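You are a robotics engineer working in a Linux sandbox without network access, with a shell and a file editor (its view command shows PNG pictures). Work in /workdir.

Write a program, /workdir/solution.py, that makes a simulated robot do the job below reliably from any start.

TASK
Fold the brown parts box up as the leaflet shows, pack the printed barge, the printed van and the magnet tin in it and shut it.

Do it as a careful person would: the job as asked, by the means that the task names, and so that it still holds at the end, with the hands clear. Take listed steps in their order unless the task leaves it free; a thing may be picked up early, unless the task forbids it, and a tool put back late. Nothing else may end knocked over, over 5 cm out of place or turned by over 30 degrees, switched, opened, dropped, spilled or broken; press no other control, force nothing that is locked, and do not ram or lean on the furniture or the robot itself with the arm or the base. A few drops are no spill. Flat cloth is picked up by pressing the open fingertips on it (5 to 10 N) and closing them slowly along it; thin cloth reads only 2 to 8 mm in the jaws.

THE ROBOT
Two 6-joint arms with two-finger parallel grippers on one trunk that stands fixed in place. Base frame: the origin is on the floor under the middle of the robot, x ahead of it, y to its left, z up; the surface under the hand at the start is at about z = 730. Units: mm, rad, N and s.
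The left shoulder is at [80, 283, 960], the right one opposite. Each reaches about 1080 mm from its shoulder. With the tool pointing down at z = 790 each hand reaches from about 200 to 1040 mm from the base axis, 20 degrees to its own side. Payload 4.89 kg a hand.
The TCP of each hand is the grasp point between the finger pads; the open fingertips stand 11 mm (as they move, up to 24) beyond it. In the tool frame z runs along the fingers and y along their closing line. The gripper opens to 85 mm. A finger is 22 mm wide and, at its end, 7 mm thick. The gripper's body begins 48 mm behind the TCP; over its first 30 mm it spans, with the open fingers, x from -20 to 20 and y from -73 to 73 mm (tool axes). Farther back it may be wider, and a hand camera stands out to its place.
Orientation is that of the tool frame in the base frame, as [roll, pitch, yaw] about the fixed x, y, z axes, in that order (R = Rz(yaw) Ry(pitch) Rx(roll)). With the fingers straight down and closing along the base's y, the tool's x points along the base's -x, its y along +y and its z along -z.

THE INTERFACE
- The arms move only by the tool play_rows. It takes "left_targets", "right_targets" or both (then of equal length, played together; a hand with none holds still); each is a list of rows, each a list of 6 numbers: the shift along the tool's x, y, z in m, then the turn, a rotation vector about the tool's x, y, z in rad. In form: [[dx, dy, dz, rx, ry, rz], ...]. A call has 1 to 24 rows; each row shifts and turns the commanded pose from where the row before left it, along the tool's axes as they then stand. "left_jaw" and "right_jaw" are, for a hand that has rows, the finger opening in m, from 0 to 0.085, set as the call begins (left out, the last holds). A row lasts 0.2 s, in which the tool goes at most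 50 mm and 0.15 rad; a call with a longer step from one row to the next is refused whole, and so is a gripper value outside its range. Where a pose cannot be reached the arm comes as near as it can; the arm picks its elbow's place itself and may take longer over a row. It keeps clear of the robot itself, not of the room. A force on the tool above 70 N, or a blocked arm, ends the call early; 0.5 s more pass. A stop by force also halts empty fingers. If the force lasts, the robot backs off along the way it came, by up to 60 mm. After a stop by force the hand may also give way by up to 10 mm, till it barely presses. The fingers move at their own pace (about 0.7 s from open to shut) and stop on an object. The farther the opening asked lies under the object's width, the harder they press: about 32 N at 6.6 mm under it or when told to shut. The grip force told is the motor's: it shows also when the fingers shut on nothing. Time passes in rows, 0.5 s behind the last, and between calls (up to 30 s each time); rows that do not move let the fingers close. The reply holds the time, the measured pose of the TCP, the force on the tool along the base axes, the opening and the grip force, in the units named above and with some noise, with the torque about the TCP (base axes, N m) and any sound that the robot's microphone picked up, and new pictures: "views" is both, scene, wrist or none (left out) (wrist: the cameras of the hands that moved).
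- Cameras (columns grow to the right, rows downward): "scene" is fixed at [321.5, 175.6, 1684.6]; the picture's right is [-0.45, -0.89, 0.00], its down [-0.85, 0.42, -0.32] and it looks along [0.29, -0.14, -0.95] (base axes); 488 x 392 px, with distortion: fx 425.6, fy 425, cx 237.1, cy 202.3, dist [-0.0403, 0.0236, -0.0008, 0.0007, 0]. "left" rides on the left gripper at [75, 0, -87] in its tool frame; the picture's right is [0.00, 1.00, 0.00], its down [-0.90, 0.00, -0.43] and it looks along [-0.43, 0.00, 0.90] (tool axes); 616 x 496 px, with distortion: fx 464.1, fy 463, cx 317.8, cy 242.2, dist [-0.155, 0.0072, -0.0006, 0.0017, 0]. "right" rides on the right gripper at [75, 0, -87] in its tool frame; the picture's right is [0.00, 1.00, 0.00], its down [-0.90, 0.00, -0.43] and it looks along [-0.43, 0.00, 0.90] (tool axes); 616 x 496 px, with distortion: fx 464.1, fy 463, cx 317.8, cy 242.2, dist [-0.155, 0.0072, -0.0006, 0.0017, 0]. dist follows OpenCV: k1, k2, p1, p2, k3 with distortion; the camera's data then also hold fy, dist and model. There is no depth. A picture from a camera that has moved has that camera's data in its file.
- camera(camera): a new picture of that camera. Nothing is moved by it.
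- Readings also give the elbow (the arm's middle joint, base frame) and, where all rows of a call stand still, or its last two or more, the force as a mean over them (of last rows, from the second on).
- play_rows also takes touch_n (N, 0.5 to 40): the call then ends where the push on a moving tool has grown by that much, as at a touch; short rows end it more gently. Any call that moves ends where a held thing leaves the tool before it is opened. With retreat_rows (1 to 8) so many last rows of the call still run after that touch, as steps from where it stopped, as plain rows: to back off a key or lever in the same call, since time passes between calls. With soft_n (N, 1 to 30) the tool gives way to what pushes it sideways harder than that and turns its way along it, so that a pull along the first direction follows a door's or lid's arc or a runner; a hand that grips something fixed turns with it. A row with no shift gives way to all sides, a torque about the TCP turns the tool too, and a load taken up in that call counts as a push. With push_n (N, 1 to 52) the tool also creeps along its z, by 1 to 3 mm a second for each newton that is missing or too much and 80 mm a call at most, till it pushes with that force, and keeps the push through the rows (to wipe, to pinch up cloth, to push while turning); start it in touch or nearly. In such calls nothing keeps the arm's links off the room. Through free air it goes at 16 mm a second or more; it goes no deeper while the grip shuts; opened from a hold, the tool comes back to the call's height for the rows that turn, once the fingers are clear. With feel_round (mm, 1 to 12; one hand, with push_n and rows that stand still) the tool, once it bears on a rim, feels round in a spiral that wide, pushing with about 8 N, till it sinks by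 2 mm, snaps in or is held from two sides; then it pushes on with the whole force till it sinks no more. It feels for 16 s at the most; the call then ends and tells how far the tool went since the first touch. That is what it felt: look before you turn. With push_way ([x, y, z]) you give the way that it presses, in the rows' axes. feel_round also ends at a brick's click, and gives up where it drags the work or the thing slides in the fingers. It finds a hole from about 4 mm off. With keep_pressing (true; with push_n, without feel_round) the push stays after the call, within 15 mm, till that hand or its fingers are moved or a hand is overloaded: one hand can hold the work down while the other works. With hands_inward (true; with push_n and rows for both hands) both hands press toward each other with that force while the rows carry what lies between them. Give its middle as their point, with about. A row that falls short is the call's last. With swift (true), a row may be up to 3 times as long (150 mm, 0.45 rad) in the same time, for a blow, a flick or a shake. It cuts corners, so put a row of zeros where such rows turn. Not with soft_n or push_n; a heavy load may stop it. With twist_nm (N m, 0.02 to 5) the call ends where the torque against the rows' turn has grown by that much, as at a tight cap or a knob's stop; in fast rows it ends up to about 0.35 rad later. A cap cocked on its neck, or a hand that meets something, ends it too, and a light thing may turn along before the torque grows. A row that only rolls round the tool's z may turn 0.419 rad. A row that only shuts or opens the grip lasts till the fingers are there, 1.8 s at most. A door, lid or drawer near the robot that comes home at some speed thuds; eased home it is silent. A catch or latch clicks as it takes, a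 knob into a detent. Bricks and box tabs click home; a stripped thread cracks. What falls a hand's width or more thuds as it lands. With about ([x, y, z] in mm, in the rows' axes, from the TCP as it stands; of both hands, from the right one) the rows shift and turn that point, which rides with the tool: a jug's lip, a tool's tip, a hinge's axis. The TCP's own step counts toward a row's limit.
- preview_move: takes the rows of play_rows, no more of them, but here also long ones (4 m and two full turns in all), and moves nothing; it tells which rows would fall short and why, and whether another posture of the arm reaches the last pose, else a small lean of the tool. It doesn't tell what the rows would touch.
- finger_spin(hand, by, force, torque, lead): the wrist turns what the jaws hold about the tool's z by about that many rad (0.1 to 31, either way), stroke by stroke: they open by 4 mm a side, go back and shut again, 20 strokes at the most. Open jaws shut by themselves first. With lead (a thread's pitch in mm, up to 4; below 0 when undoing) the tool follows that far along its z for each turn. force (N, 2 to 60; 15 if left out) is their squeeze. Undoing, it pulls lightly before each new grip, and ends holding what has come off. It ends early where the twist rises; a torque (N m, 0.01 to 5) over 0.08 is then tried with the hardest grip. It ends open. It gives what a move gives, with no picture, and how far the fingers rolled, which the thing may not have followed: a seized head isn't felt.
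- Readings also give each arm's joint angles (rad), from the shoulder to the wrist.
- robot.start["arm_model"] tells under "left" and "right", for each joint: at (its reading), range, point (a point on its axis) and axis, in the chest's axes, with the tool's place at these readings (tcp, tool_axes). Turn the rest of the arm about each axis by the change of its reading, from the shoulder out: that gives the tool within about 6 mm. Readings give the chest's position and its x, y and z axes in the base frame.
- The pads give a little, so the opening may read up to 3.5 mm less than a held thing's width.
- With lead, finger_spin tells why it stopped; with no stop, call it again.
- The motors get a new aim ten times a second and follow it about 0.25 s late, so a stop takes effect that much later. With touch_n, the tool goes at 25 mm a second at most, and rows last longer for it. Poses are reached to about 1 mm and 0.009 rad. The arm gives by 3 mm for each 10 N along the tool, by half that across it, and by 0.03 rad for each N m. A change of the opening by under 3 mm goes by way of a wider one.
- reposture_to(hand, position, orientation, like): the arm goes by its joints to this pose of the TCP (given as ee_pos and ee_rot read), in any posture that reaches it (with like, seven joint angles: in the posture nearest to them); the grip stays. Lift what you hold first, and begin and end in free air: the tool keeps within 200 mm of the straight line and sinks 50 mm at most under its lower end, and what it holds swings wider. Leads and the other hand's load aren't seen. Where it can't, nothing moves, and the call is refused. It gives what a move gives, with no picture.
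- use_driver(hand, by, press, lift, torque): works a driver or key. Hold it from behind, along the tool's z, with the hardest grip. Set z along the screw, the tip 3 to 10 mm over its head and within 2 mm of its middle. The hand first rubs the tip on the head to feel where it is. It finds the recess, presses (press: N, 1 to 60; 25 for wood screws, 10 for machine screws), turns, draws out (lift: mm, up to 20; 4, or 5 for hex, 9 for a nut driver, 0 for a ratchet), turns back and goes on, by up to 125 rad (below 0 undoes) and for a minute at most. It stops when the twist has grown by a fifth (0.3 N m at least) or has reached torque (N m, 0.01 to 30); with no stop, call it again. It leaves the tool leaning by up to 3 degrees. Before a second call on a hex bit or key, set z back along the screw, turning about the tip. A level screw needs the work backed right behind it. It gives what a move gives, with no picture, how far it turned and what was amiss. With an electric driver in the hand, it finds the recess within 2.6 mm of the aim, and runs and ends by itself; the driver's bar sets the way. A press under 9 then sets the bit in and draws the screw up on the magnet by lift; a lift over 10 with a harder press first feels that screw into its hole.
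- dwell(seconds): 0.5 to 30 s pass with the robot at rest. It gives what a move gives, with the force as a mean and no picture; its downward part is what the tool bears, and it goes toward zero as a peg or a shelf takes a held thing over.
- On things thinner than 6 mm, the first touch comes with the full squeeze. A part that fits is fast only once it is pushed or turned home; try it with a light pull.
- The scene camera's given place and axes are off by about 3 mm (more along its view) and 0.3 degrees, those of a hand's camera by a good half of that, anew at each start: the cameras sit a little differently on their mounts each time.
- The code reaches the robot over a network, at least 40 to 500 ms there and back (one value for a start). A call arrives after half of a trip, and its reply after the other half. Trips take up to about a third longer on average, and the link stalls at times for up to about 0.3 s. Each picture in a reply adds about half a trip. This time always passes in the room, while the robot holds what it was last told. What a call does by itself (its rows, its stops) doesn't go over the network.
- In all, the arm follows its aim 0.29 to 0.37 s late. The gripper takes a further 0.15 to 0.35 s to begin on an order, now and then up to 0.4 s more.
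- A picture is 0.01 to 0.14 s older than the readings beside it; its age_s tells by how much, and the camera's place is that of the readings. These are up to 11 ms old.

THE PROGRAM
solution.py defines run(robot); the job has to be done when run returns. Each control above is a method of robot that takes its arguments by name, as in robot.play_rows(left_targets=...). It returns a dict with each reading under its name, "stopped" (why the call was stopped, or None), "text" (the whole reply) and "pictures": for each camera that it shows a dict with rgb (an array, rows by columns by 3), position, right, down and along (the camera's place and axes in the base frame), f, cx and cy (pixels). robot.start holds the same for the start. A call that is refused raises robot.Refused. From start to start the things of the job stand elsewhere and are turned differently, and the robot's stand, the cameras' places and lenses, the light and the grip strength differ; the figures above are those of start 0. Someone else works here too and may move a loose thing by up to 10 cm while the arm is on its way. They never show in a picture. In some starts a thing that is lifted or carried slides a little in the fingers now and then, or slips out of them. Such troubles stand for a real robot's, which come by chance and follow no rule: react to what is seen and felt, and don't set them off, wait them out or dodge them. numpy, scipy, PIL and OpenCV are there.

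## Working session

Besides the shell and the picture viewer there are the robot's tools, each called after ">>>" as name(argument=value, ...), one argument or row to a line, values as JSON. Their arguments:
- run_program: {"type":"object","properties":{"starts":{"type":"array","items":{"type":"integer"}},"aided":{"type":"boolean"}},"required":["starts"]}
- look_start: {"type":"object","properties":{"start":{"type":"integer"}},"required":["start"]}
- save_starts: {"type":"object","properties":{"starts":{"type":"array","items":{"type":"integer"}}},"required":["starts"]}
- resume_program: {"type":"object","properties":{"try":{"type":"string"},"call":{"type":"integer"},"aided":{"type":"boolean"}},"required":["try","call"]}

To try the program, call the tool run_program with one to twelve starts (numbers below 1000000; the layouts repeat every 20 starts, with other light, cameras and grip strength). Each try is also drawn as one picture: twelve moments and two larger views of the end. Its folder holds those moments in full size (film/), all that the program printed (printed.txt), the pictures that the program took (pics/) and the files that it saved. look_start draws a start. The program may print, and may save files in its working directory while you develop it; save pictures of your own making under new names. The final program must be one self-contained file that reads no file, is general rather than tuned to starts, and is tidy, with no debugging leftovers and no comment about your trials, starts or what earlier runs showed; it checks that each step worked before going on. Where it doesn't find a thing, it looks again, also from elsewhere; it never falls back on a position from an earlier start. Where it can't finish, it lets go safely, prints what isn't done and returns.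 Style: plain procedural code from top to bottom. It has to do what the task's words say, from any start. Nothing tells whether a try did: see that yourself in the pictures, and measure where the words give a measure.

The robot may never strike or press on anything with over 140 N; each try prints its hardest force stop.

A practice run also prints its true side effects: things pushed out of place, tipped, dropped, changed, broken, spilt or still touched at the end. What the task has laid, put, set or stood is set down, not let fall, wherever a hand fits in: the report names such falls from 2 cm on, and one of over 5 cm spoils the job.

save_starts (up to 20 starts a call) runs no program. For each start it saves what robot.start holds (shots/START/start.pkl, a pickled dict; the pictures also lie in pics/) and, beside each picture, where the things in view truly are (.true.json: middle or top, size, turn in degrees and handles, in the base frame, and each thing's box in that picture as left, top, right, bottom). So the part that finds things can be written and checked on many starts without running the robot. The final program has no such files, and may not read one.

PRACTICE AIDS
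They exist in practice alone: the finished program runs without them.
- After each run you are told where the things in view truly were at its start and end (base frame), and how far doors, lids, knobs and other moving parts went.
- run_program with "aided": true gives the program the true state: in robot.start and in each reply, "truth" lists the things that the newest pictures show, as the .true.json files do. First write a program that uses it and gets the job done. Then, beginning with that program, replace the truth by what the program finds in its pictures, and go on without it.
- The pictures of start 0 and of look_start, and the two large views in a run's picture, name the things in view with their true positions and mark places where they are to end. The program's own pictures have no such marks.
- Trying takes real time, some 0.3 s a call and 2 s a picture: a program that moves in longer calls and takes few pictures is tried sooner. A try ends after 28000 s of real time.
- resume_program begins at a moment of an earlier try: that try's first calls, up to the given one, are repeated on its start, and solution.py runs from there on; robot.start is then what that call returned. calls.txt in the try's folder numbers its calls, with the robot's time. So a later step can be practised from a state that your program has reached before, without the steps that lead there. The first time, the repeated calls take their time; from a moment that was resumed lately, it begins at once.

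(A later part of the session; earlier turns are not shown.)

```bash
cd /workdir; cat src/p8*.py src/p9*.py
```

```text
# ------------------------------------------------------------------------- handling the items

def grips(name, upright):
    """Ways to hold an item, in its own frame: the pose, the width in the jaws, and how awkward it is.

    For packing only the upright grip will do; leaning ones reach farther.
    """
    (length, width, _), _, _, lengthwise = ITEMS[name]
    leans = [(0, 0)] if upright else list(product((0, 12, -12, 24, -24, 34, -34), (0, 12, -12)))
    for turn in (0, 90, 180, 270):
        across, other_way = (length, not lengthwise) if turn % 180 else (width, lengthwise)
        for lean, roll in leans if across < 60 and not (upright and other_way) else ():
            axes = tool_axes(heading(turn), lean) @ Rotation.from_euler('x', roll, degrees=True).as_matrix()
            height = 3 + 11 * abs(axes[2, 0]) + (across / 2 + 11) * abs(axes[2, 1])
            tip = UP * 10 + axes[:, 2] * (height - 10) / axes[2, 2]
            yield pose(tip - axes[:, 2] * tip_depth(across), axes), across, other_way + abs(lean) / 8 + abs(roll) / 2


def in_box(place):
    return bool(np.all(abs(carried(np.linalg.inv(table_frame(state.box)), level(place))[:2]) < (80, 58)))


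def item_frame(place):
    return raised(table_frame(place), CARD * in_box(place))


def standing_things(without):
    """What a hand that grips or sets down an item must miss: all but the box's low parts."""
    card = box_points(state.folds)
    points = [carried(table_frame(state.box), card[card[:, 2] > 30])]
    points += [item_points(name, place) for name, place in state.items.items() if name != without]
    return [state.scenery, cKDTree(np.concatenate(points))]


def plan_carry(name, origin, goal, upright):
    """The best hand and grip to take an item from one place to another, and the room that they leave."""
    obstacles, options = standing_things(name), []
    for hand, (grip, width, awkward), turn in product(HANDS, grips(name, upright), (0, 180)):
        poses = np.array([item_frame(origin) @ grip, item_frame(goal + (0, 0, turn)) @ grip])
        room = min(clearance(hand, [end, backed(end, rise)], width + spare, obstacles).min()
                   for end, rise, spare in zip(poses, (110, 70), (8 if in_box(origin) else 20, 8)))
        spin = abs(arm_joints(hand, poses).spin).sum()
        options.append((min(room, 5) - awkward - spin / 100 + HANDS[hand] * origin[1] / 300,
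                        SimpleNamespace(room=room, hand=hand, grip=grip, width=width, goal=goal + (0, 0, turn))))
    return max(options, key=lambda option: option[0])[1]


def pick(name, goal):
    """Look at an item closely and grip it; return the plan for carrying it to its goal."""
    for _ in range(4):
        expected = state.items[name]
        carry = plan_carry(name, expected, goal, in_box(goal))
        if carry.room < -12:
            raise Trouble(f'the {name} cannot be gripped where it lies')
        hand, width = carry.hand, carry.width
        park(OTHER[hand])
        travel(hand, backed(item_frame(expected) @ carry.grip, 110), jaw=85)
        if not note_items(take_picture(hand), [name], expected, 170, 1.0, 0.5):
            raise Trouble(f'the {name} is not where it was seen')
        place = state.items[name]
        place[2] = expected[2] + wrapped(place[2] - expected[2], 180)
        if near(place, expected, 15, 20):
            break
    grip = item_frame(place) @ carry.grip
    glide(hand, backed(grip, 60), 20, jaw=width + (12 if in_box(place) else 22))
    if move(hand, grip, 5, touch_n=5):
        nudge(hand, UP)
        if state.aim[hand][2, 3] > grip[2, 3] + 7:
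            withdraw(hand)
            raise Trouble(f'the fingers landed on something beside the {name}')
    move(hand, state.aim[hand], rest=5, jaw=0)
    if not 0.55 * width < opening(hand) < width + 5:
        move(hand, state.aim[hand], rest=4, jaw=min(85, width + 22))
        withdraw(hand)
        raise Trouble(f'the fingers missed the {name}')
    state.load, state.carrier = name, hand
    state.packed.discard(name)
    glide(hand, raised(backed(state.aim[hand], 30), 36), 10)
    return carry


def set_down(name, carry, goal):
    """Carry the held item over to a place and lower it till it touches; let go if it is down."""
    hand, target = carry.hand, item_frame(goal) @ carry.grip
    travel(hand, raised(target, 64))
    if opening(hand) < 0.55 * carry.width:
        raise Trouble(f'the {name} slipped out of the fingers')
    move(hand, raised(target, -4), 4, touch_n=2.5)
    if state.aim[hand][2, 3] > target[2, 3] + 12:
        glide(hand, raised(target, 64), 10)
        return False
    state.load, state.items[name] = None, goal
    move(hand, state.aim[hand], rest=4, jaw=opening(hand) + 9)
    glide(hand, raised(state.aim[hand], 80), 10)
    return True


def shift_item(name, goal):
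    """Move an item to a place; where something is in the way there, put it back."""
    carry = pick(name, goal)
    if not set_down(name, carry, carry.goal):
        set_down(name, carry, state.items[name])
        raise Trouble(f'the {name} met something on its way down')


def free_spot(name, zone):
    """The nearest roomy and handy place for an item outside the zone that the box needs."""
    here = state.items[name]
    spots = here[:2] + np.mgrid[-600:601:15, -600:601:15].reshape(2, -1).T
    others = cKDTree([place[:2] for other, place in state.items.items() if other != name])
    card = cKDTree(carried(table_frame(state.box), box_points(state.folds))[:, :2])
    room = np.min([zone.query(spots)[0] - 25, card.query(spots)[0] - 25, others.query(spots)[0] - 45,
                   on_map(state.room, spots)], axis=0) - ITEMS[name][0][0] / 2
    cost = np.linalg.norm(spots - here[:2], axis=1) + 8 * np.maximum(30 - room, 0)
    for index in sorted(np.flatnonzero(room > 0), key=cost.__getitem__):
        place = np.array([*spots[index], here[2]])
        if plan_carry(name, place, place, True).room > 4:
            return place
    raise Trouble(f'there is no room to put the {name} aside')


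def slide_box(place):
    """Slide the box over the table under light pressure.  It lags, so the fingers go a little farther."""
    change = place - state.box
    beyond = place + change * min(0.6, 20 / np.linalg.norm(change * (1, 1, 2.5)))
    goal = beyond if slide_holds(beyond) else place
    holds = slide_holds(goal)
    for hand in HANDS:
        park(hand)
    for hand, hold in holds.items():
        travel(hand, raised(placed(hold), 70), jaw=0)
    for hand, hold in holds.items():
        touched = move(hand, raised(placed(hold), -10), 4, touch_n=2)
        if not touched or state.aim[hand][2, 3] > placed(hold)[2, 3] + 8:
            raise Trouble('the box is not where it was seen')
    frames = np.array([table_frame(between) for between in slide_path(goal)])
    pressed = {hand: raised(np.linalg.inv(frames[0]) @ state.aim[hand], -2.5) for hand in holds}
    play({hand: frames @ pressed[hand] for hand in holds}, 8)
    move_box(place)
    play({hand: [raised(state.aim[hand], 70)] for hand in holds}, 12)
    inspect()


def near(place, other, distance, angle):
    return np.linalg.norm(place[:2] - other[:2]) < distance and abs(wrapped(place[2] - other[2])) < angle


def make_room(names):
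    """Move items aside and slide the box, as far as these steps need it."""
    for _ in range(12):
        settled = names[0] in state.plan and near(state.box, state.plan[names[0]], 7, 3)
        place = state.box if settled else best_place(names)
        state.plan = dict.fromkeys(names, state.plan[names[0]] if settled else place)
        zone = keep_out(names, place)
        hindering = [name for name, spot in state.items.items() if not in_box(spot) and in_the_way(zone, name, spot)]
        for name in hindering:
            shift_item(name, free_spot(name, zone))
        if np.any(place != state.box):
            slide_box(place)
        elif hindering:
            inspect()
        else:
            return
    raise Trouble('the box does not stay where it is put')


# ------------------------------------------------------------------------------------- folding

def begin(name, focus):
    """Pin the box for a step, and let the working hand see exactly where it lies."""
    roles, expected = cast(name, state.box), state.box
    if roles.room < -6:
        raise Trouble('there is no room to work')
    park(roles.worker)
    pin(roles.holder, placed(roles.hold))
    out = bearing(STEPS[name].out)
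    views = [pose(level(focus + further * heading(out), height), tool_axes(heading(out + turn)))
             for height, further, turn in product((230, 170, 120), (0, 35, 70, -35), (0, 30, -30, 60, -60))]
    if not see_box(look_from(roles.worker, placed(np.array(views)))):
        raise Trouble('the box is not to be seen')
    if not near(state.box, expected, 12, 6):
        raise Trouble('the box is not where it was seen')
    return roles


def end(roles):
    withdraw(roles.worker, 70)
    unpin()
    glide(roles.holder, backed(state.aim[roles.holder], 70), 15)


def push_and_lift(hand, edge, out, length, top, push):
    """From the table, press a panel's edge toward its crease and swing it up by friction."""
    outward = box_way(level(out))
    felt = 0
    for _ in range(4):
        move(hand, edge, 2, rest=3)
        felt = force(hand, level(out))
        if felt > push - 2:
            break
        edge = shifted(edge, -outward * min(3, (push - felt) / 2.5))
    else:
        return False
    radius = length + 1 - felt / 2.5
    path = []
    for angle in (2, 4, 7, *range(10, top + 1, 5)):
        reach, rise = radius * heading(angle) - (0.5 + np.radians(angle)) * heading(angle + 90)
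        path.append(shifted(edge, outward * (reach - radius) + UP * (rise + 1)))
    move(hand, path, rest=2)
    return True


def touch_table(hand):
    """Lower shut fingers to the table, and return the height of their TCP there."""
    if move(hand, raised(state.aim[hand], state.table + 20 - state.aim[hand][2, 3]), 1, touch_n=2):
        return state.aim[hand][2, 3]
    raise Trouble('the fingers found no table')


def lift_edge(hand, crease, out, length, top=60, push=12):
    """Raise a flat panel by its edge, so that it stays standing off the table.

    That has worked if the edge still bears on the fingers at the top, or if they pass under it.
    """
    beside = placed(fingers(crease, out, (length + 6, 7)))
    travel(hand, raised(beside, 60), jaw=0)
    for attempt in range(3):
        glide(hand, beside, 15)
        edge, table = placed(fingers(crease, out, (length - 2, 0))), touch_table(hand)
        edge[2, 3] = table - 1 - 0.4 * attempt
        nudge(hand, UP * (edge[2, 3] - table))
        if push_and_lift(hand, edge, out, length, top, push + 2 * attempt):
            lifted = np.hypot(force(hand, level(out)), force(hand, UP)) > 1.8
        else:
            lifted = measured(hand)[2, 3] < table + 0.8
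        nudge(hand, box_way(level(out) * 6 + UP * 6), 2)
        nudge(hand, box_way(level(out) * (length / 2 + 8)), 10)
        if lifted:
            return
    raise Trouble('the edge would not come up')


def fold_over(hand, path, seconds):
    """Fold a panel well past square and hold it there, so that it springs back to about square."""
    path = placed(path)
    glide(hand, raised(path[0], 20))
    move(hand, path, 6, rest=3)
    wait(seconds)
    move(hand, path[:5:-1], 10)
    withdraw(hand)


def fold_side(side):
    """Fold a side up and both its ears in; that pushes the side back, so set it upright again."""
    label = 'right' if side > 0 else 'left'
    name, ears = f'{label} side', [f'{label} front ear', f'{label} back ear']
    crease, out = (81.5 * side, 0), (side, 0)
    roles = begin(name, (90 * side, 40))
    hand = roles.worker
    if state.folds.get(name, 0) < 70:
        lift_edge(hand, crease, out, WALL)
        fold_over(hand, sweep_path(crease, out, WALL, 160), 8)
    state.folds[name] = 91
    for ear, way in zip(ears, (-1, 1)):
        path = placed(ear_path(side, way))
        travel(hand, raised(path[0], 55))
        move(hand, path, 15, rest=3)
        move(hand, path[:14:-1], 15)
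        withdraw(hand, 55)
        state.folds[ear] = 89
    path = placed(sweep_path(crease, out, WALL, 100)[5:])
    travel(hand, raised(path[0], 10))
    move(hand, path, 5, touch_n=6)
    move(hand, path[3], 10)
    end(roles)
    confirm([name, *ears], (0, 10))


def push_tab(hand, way):
    """Push the inner wall upright, rising so that its tabs do not dig in, and stand on the floor by it."""
    path = [at_tab((-21, 4), way), at_tab((-9, 12), way, -3), at_tab((-9, -6), way, -3)]
    for _ in range(4):
        move(hand, placed(np.array(path)), 3, rest=3)
        if force(hand, level(BACK)) < 14:
            return
    raise Trouble('the inner wall jams')


def pinch_tab(hand, way):
    """Pinch the inner wall against the front wall, hard and lightly by turns, till both tabs click home."""
    travel(hand, raised(placed(astride_tab(way)), 70), jaw=32)
    if move(hand, placed(astride_tab(way)), 5, touch_n=8):
        raise Trouble('the jaws do not go over the front wall')
    for width in (14, 0, 15, 10.5) * 5:
        if state.clicks < 2:
            move(hand, state.aim[hand], rest=6, jaw=width)
    move(hand, state.aim[hand], rest=4, jaw=24)


def fold_front():
    """Fold the front wall up and its inner wall over; then press on its top and pinch the tabs home."""
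    if state.folds.get('front wall', 0) > 82:
        state.folds.update(LOCKED_FRONT)
        return
    roles = begin('front', (0, -100))
    hand, way = roles.worker, roles.way
    creased = state.folds.get('front wall', 0) > 35
    if not creased:
        lift_edge(hand, (TAB * way, -110), FRONT, 49, top=70, push=9)
    path = placed(inner_wall_path(way, creased))
    travel(hand, raised(path[0], 20))
    state.folds.update(SPRUNG_FRONT)
    state.clicks = 0
    move(hand, path[:-7], 4 if creased else 7); peek(hand)
    move(hand, path[-7:-4], 4); peek(hand)
    move(hand, path[-4:], 4); peek(hand)
    push_tab(hand, way); peek(hand)
    state.folds.update(LOCKED_FRONT)
    unpin()
    withdraw(roles.holder, 60)
    pin(roles.holder, placed(wall_top_hold(roles.holder, way, table_frame(state.box))[0]), 30)
    wait(2); peek(hand)
    move(hand, placed(np.array([at_tab((-13, 6), way), at_tab((-22, 9), way)])), 3)
    withdraw(hand, 75)
    if state.clicks < 2:
        pinch_tab(hand, way)
    end(roles)
    confirm(['front wall'], (0, 10), slack=7)


def fold_wing(side):
    name = 'right wing' if side > 0 else 'left wing'
    crease, out = (77 * side, 176), (side, 0)
    roles = begin(name, (90 * side, 120))
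    lift_edge(roles.worker, crease, out, 37.5)
    fold_over(roles.worker, sweep_path(crease, out, 37.5, 170, depth=9), 2)
    state.folds[name] = 96
    end(roles)
    confirm([name], (0, 110))


def lift_flap():
    """Start the flap's crease.  It has to stay springy, for it holds the shut lid by its pressure."""
    roles = begin('flap', (0, 190))
    lift_edge(roles.worker, (0, 219.6), BACK, 37.4, top=65)
    state.folds['flap'] = 30
    end(roles)
    inspect(focus=(0, 110))


def raise_back_wall():
    """Fold the flap up, lift the lid by its root, and fold the back wall up against the ears."""
    roles = begin('lid', (0, 150))
    hand = roles.worker
    if state.folds.get('back wall', 0) + state.folds.get('lid', 0) < 15:
        path = placed(sweep_path((0, 219.6), BACK, 37.4, 84, lean=0))
        travel(hand, raised(path[0], 50))
        glide(hand, raised(path[0], 5), 10)
        move(hand, path, 5, rest=2); peek(hand)
        state.folds['flap'] = 51
        move(hand, placed(at_back((162, 8), 0)), 4, rest=2); peek(hand)
        edge = placed(at_back((158.6, 0), 0))
        edge[2, 3] = touch_table(hand) + 0.5
        if not push_and_lift(hand, edge, BACK, LID, 60, 8):
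            raise Trouble('the lid would not come up')
        nudge(hand, box_way((0, 75, 0)), 10)
        state.folds['lid'] = 28
    path = placed(RAISE_BACK_WALL)
    travel(hand, backed(path[0], 30)); peek(hand)
    state.folds.update({'back wall': 47, 'lid': 27})
    move(hand, path, 7, rest=2); peek(hand)
    wait(4)
    move(hand, placed(LEAVE_BACK_WALL), 10)
    glide(hand, backed(state.aim[hand], 70), 15); peek(hand)
    unpin()
    withdraw(roles.holder, 60)
    confirm(['back wall'], (0, 0))


# ------------------------------------------------------------------------ packing and shutting

def clear_of_the_walls(name, place):
    """Whether an item lies in the box and leaves room for the wings and the flap to come down."""
    points = carried(np.linalg.inv(table_frame(state.box)), item_points(name, place))
    return abs(points[:, 0]).max() < 74 and -48 < points[:, 1].min() and points[:, 1].max() < 60


def place_in_box(name):
    """An item's own place in the box, or the roomiest other one if something lies there."""
    _, middle, angle, _ = ITEMS[name]
    others = [item_points(other, place)[:, :2] for other, place in state.items.items() if other != name]
    others = cKDTree(np.concatenate(others))
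    options = []
    for *middle, angle in [(*middle, angle), *product(range(-55, 56, 5), range(-30, 36, 5), (0, 90))]:
        place = np.array([*box_point(middle)[:2], state.box[2] + angle])
        gap = others.query(item_points(name, place)[:, :2])[0].min()
        if gap > 6 and clear_of_the_walls(name, place):
            if not options and middle == list(ITEMS[name][1]):
                return place
            options.append((min(gap, plan_carry(name, place, place, True).room + 14), place))
    if not options:
        raise Trouble(f'there is no room for the {name} in the box')
    return max(options, key=lambda option: option[0])[1]


def pack(*names):
    """Put these items in their places in the box, and see that they lie there."""
    for name in names:
        if name not in state.packed:
            here = state.items[name]
            if not in_box(here) and plan_carry(name, here, here, True).room < 0:
                shift_item(name, free_spot(name, keep_out(['lid'], state.box)))
            shift_item(name, place_in_box(name))
            state.packed.add(name)
    seen = note_items(inspect(focus=(0, 0)), names, state.box, 150, 1.0, 0.5)
    state.packed = {name for name in seen if clear_of_the_walls(name, state.items[name])}
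    for name in set(names) - state.packed:
        raise Trouble(f'the {name} is not in its place')


def shut_lid():
    """Bring the lid over, tuck its flap in behind the front wall, and press it home."""
    roles = begin('lid', (0, 20))
    back, front = roles.worker, roles.holder
    path = placed(BRING_LID)
    travel(back, backed(path[0], 60))
    glide(back, path[0], 10)
    move(back, path, 5, rest=2); peek(back)
    state.folds.update({'back wall': 88, 'lid': 60})
    unpin()
    glide(front, backed(state.aim[front], 25), 10)
    glide(front, placed(TUCK_FLAP[0]), 10); peek(front)
    move(front, placed(TUCK_FLAP), 4, rest=2); peek(front)
    move(back, placed(LOWER_LID), 4, rest=2); peek(front)
    glide(front, placed(LEAVE_FLAP), 10); peek(front)
    move(back, placed(PRESS_LID), 4, rest=2); peek(front)
    wait(3)
    state.folds.update({'back wall': 90, 'lid': 91, 'flap': 88})
    nudge(back, UP * 15, 4)
    withdraw(back)
    if not lid_is_down():
        raise Trouble('the lid did not stay shut')


# ------------------------------------------------------------------------------------- the job

def start(robot):
    state.robot, state.reading = robot, robot.start
    state.aim = {hand: measured(hand) for hand in HANDS}
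    state.zero = {hand: np.zeros(3) for hand in HANDS}
    state.mounts = {name: np.zeros(2) for name in ('scene', *HANDS)}
    state.table, state.box, state.clicks = 730.0, None, 0
    state.folds, state.items, state.colours, state.plan = {}, {}, {}, {}
    state.packed, state.unsure = set(), []
    state.load = state.carrier = state.pinning = None
    state.scenery = cKDTree(np.zeros((1, 3)))
    size = int(2 * MAP_HALF * CELL)
    state.bare, state.covered, state.leaflets, state.mat = np.zeros((4, size, size), bool)


def let_go():
    """Set down what is held, and take both hands off the work."""
    load, state.load = state.load, None
    if load and opening(state.carrier) > 10:
        hand = state.carrier
        move(hand, raised(state.aim[hand], state.table + 22 - state.aim[hand][2, 3]), 4, touch_n=2.5)
        move(hand, state.aim[hand], rest=4, jaw=min(85, opening(hand) + 12))
    for hand in sorted(HANDS, key=lambda hand: hand == state.pinning):
        if hand == state.pinning:
            unpin()
        if state.aim[hand][2, 3] < state.table + 170:
            glide(hand, backed(state.aim[hand], 90), 10)


def look_again():
    """Find the box, the angles of the unsure creases and the loose items afresh."""
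    if state.items:
        for hand in HANDS:
            park(hand)
        scene, folds = take_picture('scene'), state.folds
        see_box(scene)
        state.folds = folds
        inspect()
        locate_items([name for name in ITEMS if name not in state.packed], scene)


def persevere(steps, creases, action, *arguments):
    """Make room for these steps and do the action; after trouble, look again and try anew."""
    state.unsure = []
    for attempt in range(1, TRIES + 1):
        try:
            if attempt > 1:
                look_again()
            if steps:
                make_room(steps)
            return action(*arguments)
        except Trouble as trouble:
            print(f'{action.__name__}: {trouble}')
            state.unsure = creases
            let_go()
            if attempt == TRIES:
                raise


def find_everything():
    locate_items(list(ITEMS), survey())


def jobs():
    """The job's parts in order: words, the steps to make room for, the creases at stake, the action."""
    tray, lid = ['right side', 'left side', 'front'], ['right wing', 'left wing', 'flap', 'lid']
    return [
        ('find the box and the items', [], [], find_everything),
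        ('fold the right side and its ears', tray, ['right side', 'right front ear', 'right back ear'], fold_side, 1),
        ('fold the left side and its ears', tray[1:], ['left side', 'left front ear', 'left back ear'], fold_side, -1),
        ('fold and lock the front wall', tray[2:], list(LOCKED_FRONT), fold_front),
        ('fold the right wing', lid, ['right wing'], fold_wing, 1),
        ('fold the left wing', lid[1:], ['left wing'], fold_wing, -1),
        ('crease the flap', lid[2:], [], lift_flap),
        ('raise the back wall', lid[3:], ['back wall', 'lid'], raise_back_wall),
        *[(f'pack the {name}', [], [], pack, *list(ITEMS)[:count]) for count, name in enumerate(ITEMS, 1)],
        ('shut the lid', lid[3:], ['back wall', 'lid', 'flap'], shut_lid),
    ]


def run(robot):
    start(robot)
    left = jobs()
    try:
        while left:
            persevere(*left[0][1:])
            left.pop(0)
        for hand in HANDS:
            park(hand)
    except Trouble:
        print('Not done: ' + ', '.join(job[0] for job in left))
    else:
        print('The box is folded, packed and shut.')
```

```bash
cd /workdir; cat dev/g1.py; cat src/dev.py; cat tmp/build.sh tmp/L.sh dev/r.sh tmp/inj.py tmp/sub.py
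```

```text
TRIES=1
def inner_wall_path(way, creased=False):
    start = (((98, 11), 10), ((90, 11), 10), ((84, 22), 10), ((75, 36), 10), ((58, 54), 10), ((38, 69), 10),
             ((17, 76), 8), ((-7, 73), 4), ((-27, 62), 0), ((-40, 53), 0))
    path = [at_front(point, lean) for point, lean in start]
    path += [at_front(point, 0, 1) for point in ((-23, 46), (-24, 40), (-25, 34), (-26, 27), (-26, 18), (-26, 11))]
STEPS['front']=step(FRONT, holds_at((0, 40), BACK), [(0, -170)], [[at_front((120, 0), 0, 1)], inner_wall_path(0), [at_front((-5,3),-7,1)]])
def wall_top_hold(*a): return None,99
_pin=pin
def fold_front():
    global pin
    pin=lambda h,p:_pin(h,p,45)
    roles = begin('front', (0, -100))
    hand = roles.worker
    lift_edge(hand, (0, -111), FRONT, 45, top=70, push=12); peek(hand)
    path = placed(inner_wall_path(0))
    travel(hand, raised(path[0], 20))
    state.folds.update(SPRUNG_FRONT)
    state.clicks = 0
    move(hand, path[:-9], 7); peek(hand)
    move(hand, path[-9:-6], 7); peek(hand)
    move(hand, path[-6:-4], 4); peek(hand)
    move(hand, path[-4:], 4, rest=2); peek(hand)
    o=-20
    for i in range(10):
        move(hand, placed(at_front((o, 11), -7, 1)), 3, rest=3); peek(hand)
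        f=force(hand, level(BACK))
        if f>33 or state.clicks>=2: break
        o+=min(6,(40-f)/4)
    for u in (6,1,-4,-8):
        if state.clicks>=2: break
        move(hand, placed(at_front((o, u), -7, 1)), 2, rest=3); peek(hand)
        if force(hand,UP)>42: break
    for oo in (o-3,o-6,o-9):
        if state.clicks>=2: break
        move(hand, placed(at_front((oo, u), -7, 1)), 2, rest=3); peek(hand)
    state.folds.update(LOCKED_FRONT)
    nudge(hand,box_way((0,22,8)),3,rest=2); peek(hand)
    end(roles)
    confirm(['front wall'], (0, 10), slack=7)
def run(robot): go(robot,None,0,3)
# ---- dev wrapper
import pickle as _pk, time as _t, traceback as _tb, os as _os
np.set_printoptions(suppress=True,precision=1,linewidth=200)
_L=open('log.txt','w')
def log(*a): _L.write(' '.join(map(str,a))+'\n'); _L.flush()
_T={}; _N=[0]
class _R:
    def __init__(s,r): s.r=r; s.start=r.start; s.Refused=r.Refused
    def __getattr__(s,n):
        def f(**k):
            import sys
            fr=sys._getframe(1); names=[]
            while fr and len(names)<7:
                if fr.f_code.co_name not in('play','move','nudge','run','persevere','go','<module>','<lambda>'): names.append(fr.f_code.co_name)
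                if fr.f_code.co_name=='run': break
                fr=fr.f_back
            r=getattr(s.r,n)(**k); _N[0]+=1
            t=r.get('truth')
            if t:
                t=t.get('things',t) if isinstance(t,dict) else t
                _T.clear(); _T.update({x['name'].replace('brown parts box ',''):x for x in t})
            if n=='camera':
                log(_N[0],'CAM',k['camera'],'<'.join(names[1:4]),' '.join(f"{''.join(w[0] for w in m.split())}={x['now']:.0f}" for m,x in sorted(_T.items()) if abs(x.get('now',0))>1))
            else:
                hs=[h for h in HANDS if h+'_targets' in k] or list(HANDS)
                B=table_frame(state.box) if state.box is not None else np.eye(4)
                heard=[l for l in r['text'].split('\n') if l.startswith('heard') or 'short' in l]
                log(_N[0],'%.0fs'%r['clock'],'<'.join(names[:3]),*['%s %s F%s op%.1f'%(h[0],carried(np.linalg.inv(B),r[h+'_ee_pos']),np.array(r[h+'_force'])@B[:3,:3],r[h+'_opening']) for h in hs],(r['stopped'] or '')[:110],*heard)
            return r
        return f
def _wrap(name,after):
    f=globals()[name]
    def g(*a,**k):
        t=_t.time(); r=f(*a,**k); after(r,a,_t.time()-t); return r
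    globals()[name]=g
def _box():
    b=_T.get('brown parts box')
    return ' err %s %.1f'%(state.box[:2]-b['centre'][:2],wrapped(state.box[2]-b['yaw'])) if b and state.box is not None else ''
_wrap('fit_box',lambda r,a,t:log('   fit %.2f'%r.agreement,r.place,{''.join(w[0] for w in n.split()):round(r.folds[n]) for n in (a[3] if len(a)>3 else ())},'%.1fs'%t))
_wrap('see_box',lambda r,a,t:log('   SEE',a[0]['name'],r,_box()))
_wrap('calibrate',lambda r,a,t:log('   CAL',state.mounts,_box()))
_wrap('best_place',lambda r,a,t:log('   PLACE',r,r-state.box,'%.0fs'%t))
_IN={'van':'printed van','tin':'magnet tin','barge':'printed barge'}
_wrap('find_items',lambda r,a,t:log('   ITEMS',list(a[1]),*['%s %s'%(n,(p[:2]-_T[_IN[n]]['centre'][:2],round(wrapped(p[2]-_T[_IN[n]]['yaw'],180))) if _IN[n] in _T else p) for n,p in r.items()]))
_wrap('lid_is_down',lambda r,a,t:log('   LID',r))
def checkpoint(tag):
    d={k:v for k,v in vars(state).items() if k not in('robot','reading')}
    _pk.dump((_N[0],d),open('ck_%s.pkl'%tag,'wb')); log('== CHECKPOINT',tag,'call',_N[0])
def restore(robot,path):
    n,d=_pk.load(open(path,'rb')); vars(state).update(d); state.robot=robot; state.reading=robot.start; _N[0]=n
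PEEK=True
def peek(c,force=False):
    if PEEK or force: state.robot.camera(camera=c)

_print=print
def print(*a): log('!!',*a); _print(*a)
def go(robot,ck=None,first=0,last=99):
    robot=_R(robot)
    if ck: restore(robot,ck)
    else: start(robot)
    try:
        for i,job in enumerate(jobs()):
            if first<=i<=last:
                persevere(*job[1:]); checkpoint('j%d'%i)
        if last==99:
            for h in HANDS: park(h)
            peek('scene',True)
    except Exception:
        log(_tb.format_exc()); _print(_tb.format_exc()[-300:])
cd /workdir; cat src/p[0-9]*.py src/dev.py $1 > solution.py; python3 -m py_compile solution.py && python3 -m pyflakes solution.py 2>/dev/null | head
# L.sh RUN [from] [to] [pattern-to-drop] : log of a run, CAM lines joined to the call before
R=$(ls -d /workdir/runs/$1 /workdir/runs/$1_* 2>/dev/null | tail -1)
awk -v a=${2:-0} -v b=${3:-99999} '$1 ~ /^[0-9]+$/ {n=$1} n>=a && n<=b' $R/log.txt | sed -E 's/ +/ /g; s/stopped in row ([0-9]+).*force on the tool changed.*/TOUCH/; s/stopped in row [0-9]+ .*left the tool.*/LEFT/; s/ op0\.[0-9]//; s/(CAM [a-z]+) [a-z_]*[<_][a-z_<]*/\1/' | sed -E "s/${DROP:-XXX}//g" | grep -v -E "${4:-glide<(travel|withdraw|unpin|survey)}" | awk '{ if ($2=="CAM") {$1="";$2="";$3=""; printf " |%s", $0} else printf "\n%s", $0 } END{print ""}' | sed -E 's/ +/ /g; s/ [0-9]+s / /; s/<[a-z_]+<[a-z_]+ / /' | cut -c1-190
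# r.sh RUN JOB [last] : build a resume script that goes on after job JOB of RUN
R=$(ls -d /workdir/runs/$1 /workdir/runs/$1_* 2>/dev/null | tail -1)
echo "TRIES=${T:-2}
def run(robot): go(robot,'$R/ck_j$2.pkl',$(($2+1)),${3:-99})" > /workdir/dev/res.py
sh /workdir/tmp/build.sh dev/res.py; grep "CHECKPOINT j$2 " $R/log.txt
import json,sys
I=eval(sys.argv[1]); out=[]
for k,L in I.items():
    t=json.load(open(f'/workdir/shots/{k}/pics/000_scene.true.json')); t=t['things'] if isinstance(t,dict) else t
    out.append(([x['centre'][:2] for x in t if x['name']=='brown parts box'][0],L))
open('/workdir/dev/all.py','w').write(open('/workdir/dev/all_t.py').read().replace('__INJ__',repr(out))); print(out)
def sub(f,a,b,n=1):
    f='/workdir/src/'+f if '/' not in f else f
    import glob; f=glob.glob(f+'*')[0]
    s=open(f).read(); assert s.count(a)>=1,(f,a); assert n==0 or s.count(a)==n,(f,a,s.count(a)); open(f,'w').write(s.replace(a,b))
def swap(f,name,text):
    """replace top-level def"""
    import glob,re; f=glob.glob('/workdir/src/'+f+'*')[0]; s=open(f).read()
    i=s.index('def '+name+'('); m=re.search(r'\n\n\n(?=\S)',s[i:]); j=i+m.start() if m else len(s.rstrip('\n'))
    open(f,'w').write(s[:i]+text.strip('\n')+s[j:])
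```

```bash
cd /workdir; ls runs | grep -E "^04"; for s in 38 31; do echo "=== $s"; n=$(grep -n "CHECKPOINT j2" runs/040_start$s/log.txt | sed 's/.*call //'); DROP='(l|r)be=[0-9-]+ ?' sh tmp/L.sh 040_start$s $((n+18)) 999 | head -60; done
```

```text
040_start21
040_start25
040_start26
040_start28
040_start30
040_start31
040_start37
040_start38
041_start21
041_start25
041_start26
041_start28
041_start30
041_start31
041_start37
041_start38
042_start21
042_start25
042_start26
042_start28
042_start30
042_start31
042_start37
042_start38
=== 38

114 lift_edge<fold_front l [ 0. -170.8 24. ] F[0.9 1.7 2.4] 
115 push_and_lift l [ -0.3 -168.7 24.1] F[ -1.9 -10.1 3.2] 
116 push_and_lift l [ -0.2 -168.5 24.1] F[ -2.3 -13.7 2.6] 
117 push_and_lift l [ -0.3 -139.9 60.7] F[-0.3 -4. 2.7] 
118 lift_edge<fold_front l [ 0.4 -143.7 65.9] F[ 0.2 -1.2 0.1] 
119 lift_edge<fold_front l [ 0.9 -173. 67.1] F[0.4 0.2 0.6] | iw=2 lfe=86 ls=92 rfe=89 rs=92 wt=24
121 glide l [ 0.2 -173. 53.7] F[-0.4 -0.3 0.8] 
122 fold_front l [ 0.7 -93.3 98.4] F[ 0.7 -1.9 0.6] | fw=55 iw=9 lfe=87 ls=90 rfe=89 rs=92 wt=45
124 fold_front l [ 0.2 -30.9 76.6] F[-0.6 -2. 2.6] | fw=91 iw=11 lfe=90 ls=90 rfe=90 rs=92 wt=74
126 fold_front l [ 0.1 -27.8 65.3] F[-0.5 -0.1 5.9] | fw=91 iw=11 lfe=90 ls=90 rfe=90 rs=92 wt=96
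128 fold_front l [ 0.2 -25.4 35.3] F[0.6 1.9 1.9] | fw=90 iw=52 lfe=90 ls=90 rfe=90 rs=92 wt=98
130 fold_front l [ 0.3 -28.2 33.3] F[1. 6.5 0.5] | fw=89 iw=60 lfe=90 ls=90 rfe=90 rs=92 wt=98
132 fold_front l [ 0.4 -29.4 33.4] F[-0.6 13.3 3. ] | fw=89 iw=62 lfe=90 ls=90 rfe=90 rs=92 wt=97
134 fold_front l [ 1. -32.8 33.5] F[-2.8 21.7 3.8] | fw=88 iw=72 lfe=90 ls=90 rfe=90 rs=91 wt=90
136 fold_front l [ 1. -37.8 34.4] F[ 1.8 19.5 6.3] | fw=88 iw=87 lfe=90 ls=90 rfe=90 rs=91 wt=80
138 fold_front l [ 0.7 -43.7 34.8] F[ 4.2 21.2 7.9] | fw=90 iw=106 lfe=90 ls=90 rfe=90 rs=91 wt=70
140 fold_front l [ 0.4 -47.6 34.2] F[ 3.1 22.4 6.3] | fw=90 iw=104 lfe=90 ls=90 rfe=90 rs=91 wt=76
142 fold_front l [ 0.1 -48.9 34.1] F[ 1.1 29.5 5.1] | fw=90 iw=102 lfe=90 ls=90 rfe=90 rs=91 wt=79
144 fold_front l [ -0. -50. 34.1] F[-0.9 33.6 6.2] | fw=90 iw=100 lfe=90 ls=90 rfe=90 rs=91 wt=80
146 fold_front l [ -0.2 -50.6 33.5] F[ 3.2 33.8 17.6] | fw=90 iw=98 lfe=90 ls=90 rfe=90 rs=91 wt=82
148 fold_front l [ -0.9 -50.7 28.2] F[ 2. 30.7 15.7] | fw=90 iw=96 lfe=90 ls=90 rfe=90 rs=91 wt=85
150 fold_front l [ -0.9 -50.9 27.4] F[ 5.3 29.2 24.4] | fw=90 iw=94 lfe=90 ls=90 rfe=90 rs=91 wt=87
152 fold_front l [ -1. -51.2 27.2] F[ 5.9 32.6 32.7] | fw=90 iw=93 lfe=90 ls=90 rfe=90 rs=91 wt=87
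154 fold_front l [ -1.1 -51.2 27.2] F[ 3.6 25.9 30.1] | fw=90 iw=93 lfe=90 ls=90 rfe=90 rs=91 wt=87
156 fold_front l [ -1. -51.2 27.1] F[ 3.2 17.2 31. ] | fw=90 iw=93 lfe=90 ls=90 rfe=90 rs=91 wt=87
158 fold_front l [ -1.1 -51.1 27.1] F[ 3.6 12.2 28.9] | fw=90 iw=93 lfe=90 ls=90 rfe=90 rs=91 wt=87
160 fold_front l [ -0.4 -34.7 27.4] F[-2.1 -5.9 12.7] | fw=89 iw=92 lfe=90 ls=90 rfe=90 rs=91 wt=87
162 glide l [ -0.2 -32.1 92.3] F[-0.7 0.7 -0.1] 
163 glide r [ 0.1 48.7 28.8] F[-1.9 -2. 6.8] 
!! fold_front: the right arm fell short
164 glide<let_go l [ 2.3 -20.2 181.6] F[ 0.7 -0.9 0.4] 
165 glide<let_go r [ 0.2 95.7 103.6] F[ 0.3 -0.4 -0.3] 
Traceback (most recent call last):
 File "solution.py", line 1668, in persevere
 return action(*arguments)
 File "solution.py", line 1819, in fold_front
 end(roles)
 ~~~^^^^^^^
 File "solution.py", line 1360, in end
 unpin()
 ~~~~~^^
 File "solution.py", line 972, in unpin
 glide(hand, raised(state.aim[hand], 22))
 ~~~~~^^^^^^^^^^^^^^^^^^^^^^^^^^^^^^^^^^^
 File "solution.py", line 851, in glide
 raise Trouble(f'the {hand} arm fell short')
<run_path>.Trouble: the right arm fell short

During handling of the above exception, another exception occurred:

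Traceback (most recent call last):
 File "solution.py", line 1774, in go
 persevere(*job[1:]); checkpoint('j%d'%i)
 ~~~~~~~~~^^^^^^^^^^
 File "solution.py", line 1672, in persevere
 let_go()
 ~~~~~~^^
 File "solution.py", line 1644, in let_go
 glide(hand, backed(state.aim[hand], 90), 10)
=== 31
 | fw=53 iw=51 lfe=89 ls=92 rfe=88 rs=90 wt=11
124 fold_front r [ 0.8 -31.8 78.2] F[ 0.9 -2.4 3.1] | fw=91 iw=75 lfe=90 ls=92 rfe=90 rs=90 wt=15
126 fold_front r [ 0.3 -26.9 65.9] F[-0.1 -0.2 4.4] | fw=90 iw=105 lfe=90 ls=92 rfe=90 rs=90 wt=16
128 fold_front r [ 0.2 -24.1 35.5] F[1.2 2.2 0.7] | fw=89 iw=135 lfe=90 ls=92 rfe=90 rs=90 wt=12
130 fold_front r [ 0.7 -26.1 31.7] F[-3. 10.6 -6.3] | fw=91 iw=140 lfe=90 ls=92 rfe=90 rs=90 wt=13
132 fold_front r [ 0.9 -30.6 31.3] F[-0.1 15.3 -7.2] | bw=2 fw=91 iw=136 lfe=90 ls=92 rfe=90 rs=91 wt=25
134 fold_front r [ 1.4 -36.1 32.2] F[-0.5 15. -6.6] | bw=3 fw=91 iw=130 lfe=90 ls=92 rfe=90 rs=91 wt=41
136 fold_front r [ 1.5 -40.6 33.2] F[-1.9 18. -4.6] | bw=4 fw=91 iw=125 lfe=90 ls=92 rfe=90 rs=91 wt=52
138 fold_front r [ 2.3 -44.1 31.4] F[ -0.8 26.4 -10.6] | bw=3 fw=91 iw=124 lfe=90 ls=92 rfe=90 rs=91 wt=55
140 fold_front r [ 2. -46.2 31.4] F[ 0.4 28.7 -11.3] | bw=3 fw=91 iw=123 lfe=90 ls=92 rfe=90 rs=91 wt=56
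142 fold_front r [ 1.5 -47.3 31.2] F[ 0.8 32.9 -11.2] | bw=3 fw=91 iw=123 lfe=90 ls=92 rfe=90 rs=91 wt=56
144 fold_front r [ 1.7 -48.5 28.9] F[-0.9 24.3 -4. ] | bw=3 fw=91 iw=123 lfe=90 ls=92 rfe=90 rs=91 wt=56
146 fold_front r [ 1.7 -49.1 27.3] F[ 1.9 19.9 3.9] | bw=2 fw=91 iw=122 lfe=90 ls=92 rfe=90 rs=91 wt=57
148 fold_front r [ 1.7 -49.1 27.3] F[ 0.7 20.1 11.7] | bw=2 fw=91 iw=122 lfe=90 ls=92 rfe=90 rs=91 wt=58
150 fold_front r [ 1.6 -49. 27.1] F[ 2.1 17.6 21.8] | bw=2 fw=91 iw=121 lfe=90 ls=92 rfe=90 rs=91 wt=58
152 fold_front r [ 1.5 -48.9 27.1] F[ 4.2 9. 25.1] | bw=2 fw=91 iw=121 lfe=90 ls=92 rfe=90 rs=91 wt=58
154 fold_front r [ 1.4 -48.4 27. ] F[ 4.2 -3.1 29. ] | bw=2 fw=91 iw=121 lfe=90 ls=92 rfe=90 rs=91 wt=58
156 fold_front r [ 1.4 -47.7 27. ] F[ 4.8 -7.7 30.1] | bw=2 fw=91 iw=121 lfe=90 ls=92 rfe=90 rs=91 wt=58
158 fold_front r [ -0.1 -27.5 27.5] F[-0.6 -5.9 14.3] | bw=2 fw=86 iw=106 lfe=90 ls=92 rfe=90 rs=91 wt=42
160 glide r [ 0.9 -26.4 91.3] F[ 0.4 0.2 -0.9] 
161 glide l [-2.6 49.6 32.3] F[ 0.1 -0. 1. ] 
162 glide l [-0.9 84.8 93.8] F[-0.2 0.4 0.1] 
163 glide r [ 395.1 -480.3 321.9] F[0.2 0.2 0.3] 
164 glide l [ 18.8 37.6 243.5] F[-0.9 -0.6 -0.3] op85.3 
165 glide l [ 23.4 30.1 268.5] F[-0.2 0.5 -0.7] op85.3 | fw=52 iw=80 lfe=89 ls=92 rfe=88 rs=91 wt=30
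 fit 0.85 [619.6 56.3 290.2] {'fw': 52} 0.3s
 SEE left True err [-0.4 0.3] 0.2
 ITEMS ['van', 'barge', 'tin'] van (array([-4.8, 3.9]), 7) barge (array([8.9, 0.6]), 1)
!! fold_front: the front wall did not stay folded
Traceback (most recent call last):
 File "solution.py", line 1774, in go
 persevere(*job[1:]); checkpoint('j%d'%i)
 ~~~~~~~~~^^^^^^^^^^
 File "solution.py", line 1668, in persevere
 return action(*arguments)
 File "solution.py", line 1820, in fold_front
 confirm(['front wall'], (0, 10), slack=7)
 ~~~~~~~^^^^^^^^^^^^^^^^^^^^^^^^^^^^^^^^^^
 File "solution.py", line 1064, in confirm
 raise Trouble(f'the {name} did not stay folded')
<run_path>.Trouble: the front wall did not stay folded
```

```bash
cd /workdir; ls dev; cat dev/e6.py dev/e7.py; cat src/p2*.py
```

```text
all.py
all_t.py
e1.py
e10.py
e2.py
e3.py
e4.py
e5.py
e6.py
e7.py
e8.py
e9.py
f1.py
f2.py
f3.py
f4.py
f5.py
g1.py
g2.py
lib0.py
r.sh
res.py
x1.py
def run(robot):
    init(robot); setbox(); h='right'; sg=1
    p,R=cor(98,11,10,-1); goto(h,p+Z*20,R); goto(h,p,R,step=6)
    ps=[cor(u,z,10,-1) for u,z in [(90,11),(84,20),(75,33),(58,51),(38,64),(16,71),(-10,70),(-33,63)]]
    path(h,ps+ps[-1:]*2,step=8,tag='over'); snap(h)
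    path(h,[cor(-42,57,10,1)]*3,step=8,tag='slid'); snap(h)
    for st in [[(92,70,18),(86,82,20)],[(82,90,25),(84,90,40)],[(86,90,55),(88,90,70)]]:
        ps=[cor(*arcpt(*c,34),5,1) for c in st]
        path(h,ps+ps[-1:]*2,step=5,tag=str(st[-1])); snap(h)
    robot.dwell(seconds=3)
    ps=[cor(*arcpt(*c,34),5,1) for c in [(86,90,55),(84,80,40),(80,60,35),(60,45,25),(40,35,15)]]
    path(h,ps,step=10); rel(h,Z*30); snap(h,'rest')
    p,R=uz(40,22,45,75,sg); goto(h,p+D([0,-30,70]),R,jaw=75); goto(h,p+D([0,-5,0]),R,step=10)
    path(h,[uz(u,z,45,75,sg) for u,z in [(24,22),(12,28),(1,30),(1,30),(1,30)]],step=6,tag='wall'); snap(h)
    for u,z,l,j in [(1,30,38,54),(1,29,20,45),(1,25,5,37),(1,21,0,28),(1,18,0,20),(1,16,0,13),(1.5,16,0,0)]:
        path(h,[uz(u,z,l,max(j,10),sg)]*4,step=5,jaw=j,tag=str((u,z,l,j))); snap(h)
    still(h,jaw=30); snap(h)
    rel(h,Z*60)
    snap(h); snap()
def run(robot):
    init(robot); setbox(); h='right'; sg=1
    for u,z,l,j in [(1,16,0,24),(1,8,0,24),(1.5,7,0,0),(1.5,7,0,0),(1.5,7,6,0),(1.5,7,12,0),(1.5,7,0,0),(1.5,6,-4,0)]:
        path(h,[uz(u,z,l,max(j,14),sg)]*4,step=5,jaw=j,tag=str((u,z,l,j))); snap(h)
    still(h,jaw=30); snap(h)
    rel(h,Z*60)
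    snap(h); snap()
# ----------------------------------------------------------------------------------- arm model

FINGER_SPHERES = slice(5, 13)


def arm_joints(hand, poses):
    """The arm's joint points for each tool pose, and how many mm it is from the end of its reach."""
    side = HANDS[hand]
    base = np.array([60.0, 420.0 * side, 960.0])
    along = poses[:, :3, 2]
    wrist = poses[:, :3, 3] - 242 * along
    offset = wrist - base
    radius = np.hypot(offset[:, 0], offset[:, 1])
    pan = np.arctan2(offset[:, 1], offset[:, 0]) + side * np.arcsin(np.minimum(134 / radius, 1))
    ahead = np.column_stack([np.cos(pan), np.sin(pan), 0 * pan])
    inward = side * np.cross(ahead, UP)
    link = side * unit(np.cross(inward, along))
    bend = wrist - 100 * link
    forward, upward = ((bend - base) * ahead).sum(1), bend[:, 2] - base[2]
    span = np.hypot(forward, upward)
    rise = np.arctan2(upward, forward) + np.arccos(
        np.clip((425 ** 2 + span ** 2 - 392 ** 2) / (850 * span), -1, 1))
    elbow = base + 425 * (ahead * np.cos(rise)[:, None] + UP * np.sin(rise)[:, None])
    spin = np.degrees(np.arctan2((link * poses[:, :3, 1]).sum(1), -(link * poses[:, :3, 0]).sum(1)))
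    spare = np.min([800 - span, span - 140, radius - 190, 4 * (172 - abs(spin))], axis=0)
    return SimpleNamespace(base=base, inward=inward, elbow=elbow, bend=bend, wrist=wrist, link=link,
                           spin=spin, spare=spare)


def arm_spheres(hand, poses, opening=0.0):
    """Spheres that cover the gripper closely and the arm's links with some room to spare."""
    finger = opening / 2
    gripper = [(0, 0, -60, 34), (0, 0, -100, 40), (0, 0, -140, 42), (78, 0, -94, 28), (-38, 0, -99, 24)]
    for side in (1, -1):
        gripper += [(0, side * (finger + 3), tip_depth(opening) - 11, 12), (0, side * (finger + 5), -8, 14),
                    (0, side * (14 + 0.9 * finger), -28, 19), (0, side * (42 + finger / 5), -58, 22)]
    gripper = np.array(gripper, float)
    centres = [np.einsum('nij,kj->nki', poses[:, :3, :3], gripper[:, :3]) + poses[:, None, :3, 3]]
    radii = [gripper[:, 3]]
    arm = arm_joints(hand, poses)
    along, inward = poses[:, :3, 2], arm.inward
    for start, end, count, radius in (
        (arm.wrist + 55 * along, arm.wrist - 20 * along, 3, 52),
        (arm.wrist - 50 * arm.link, arm.bend - 10 * arm.link, 2, 52),
        (arm.bend - 45 * inward, arm.bend - 145 * inward, 3, 52),
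        (arm.bend - 127 * inward, arm.elbow + 7 * inward, 8, 52),
        (arm.elbow + 20 * inward, arm.elbow + 150 * inward, 3, 70),
        (arm.elbow + 138 * inward, arm.base + 138 * inward, 6, 68),
    ):
        centres.append(np.linspace(start, end, count, axis=1))
        radii.append(np.full(count, radius))
    return np.concatenate(centres, 1), np.concatenate(radii), arm.spare


def clearance(hand, poses, opening=0.0, obstacles=(), other=None):
    """For each pose, the arm's least distance from its limits, the obstacles and the other arm."""
    centres, radii, least = arm_spheres(hand, np.reshape(poses, (-1, 4, 4)), opening)
    beyond_bar = np.maximum(centres[..., [0, 2]] - [160, 800], 0)
    least = np.minimum(least, (np.linalg.norm(beyond_bar, axis=-1) - radii).min(1))
    for tree in obstacles:
        least = np.minimum(least, (tree.query(centres, distance_upper_bound=130)[0] - radii).min(1) - 4)
    if other is not None:
        gaps = np.linalg.norm(centres[:, :, None] - other[0][0], axis=-1) - radii[:, None] - other[1]
        least = np.minimum(least, gaps.min((1, 2)))
    return least


def measured(hand):
    turn = Rotation.from_euler('xyz', state.reading[hand + '_ee_rot'])
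    return pose(state.reading[hand + '_ee_pos'], turn.as_matrix())


def spheres_now(hand):
    return arm_spheres(hand, measured(hand)[None], np.clip(state.reading[hand + '_opening'], 0, 85))
```

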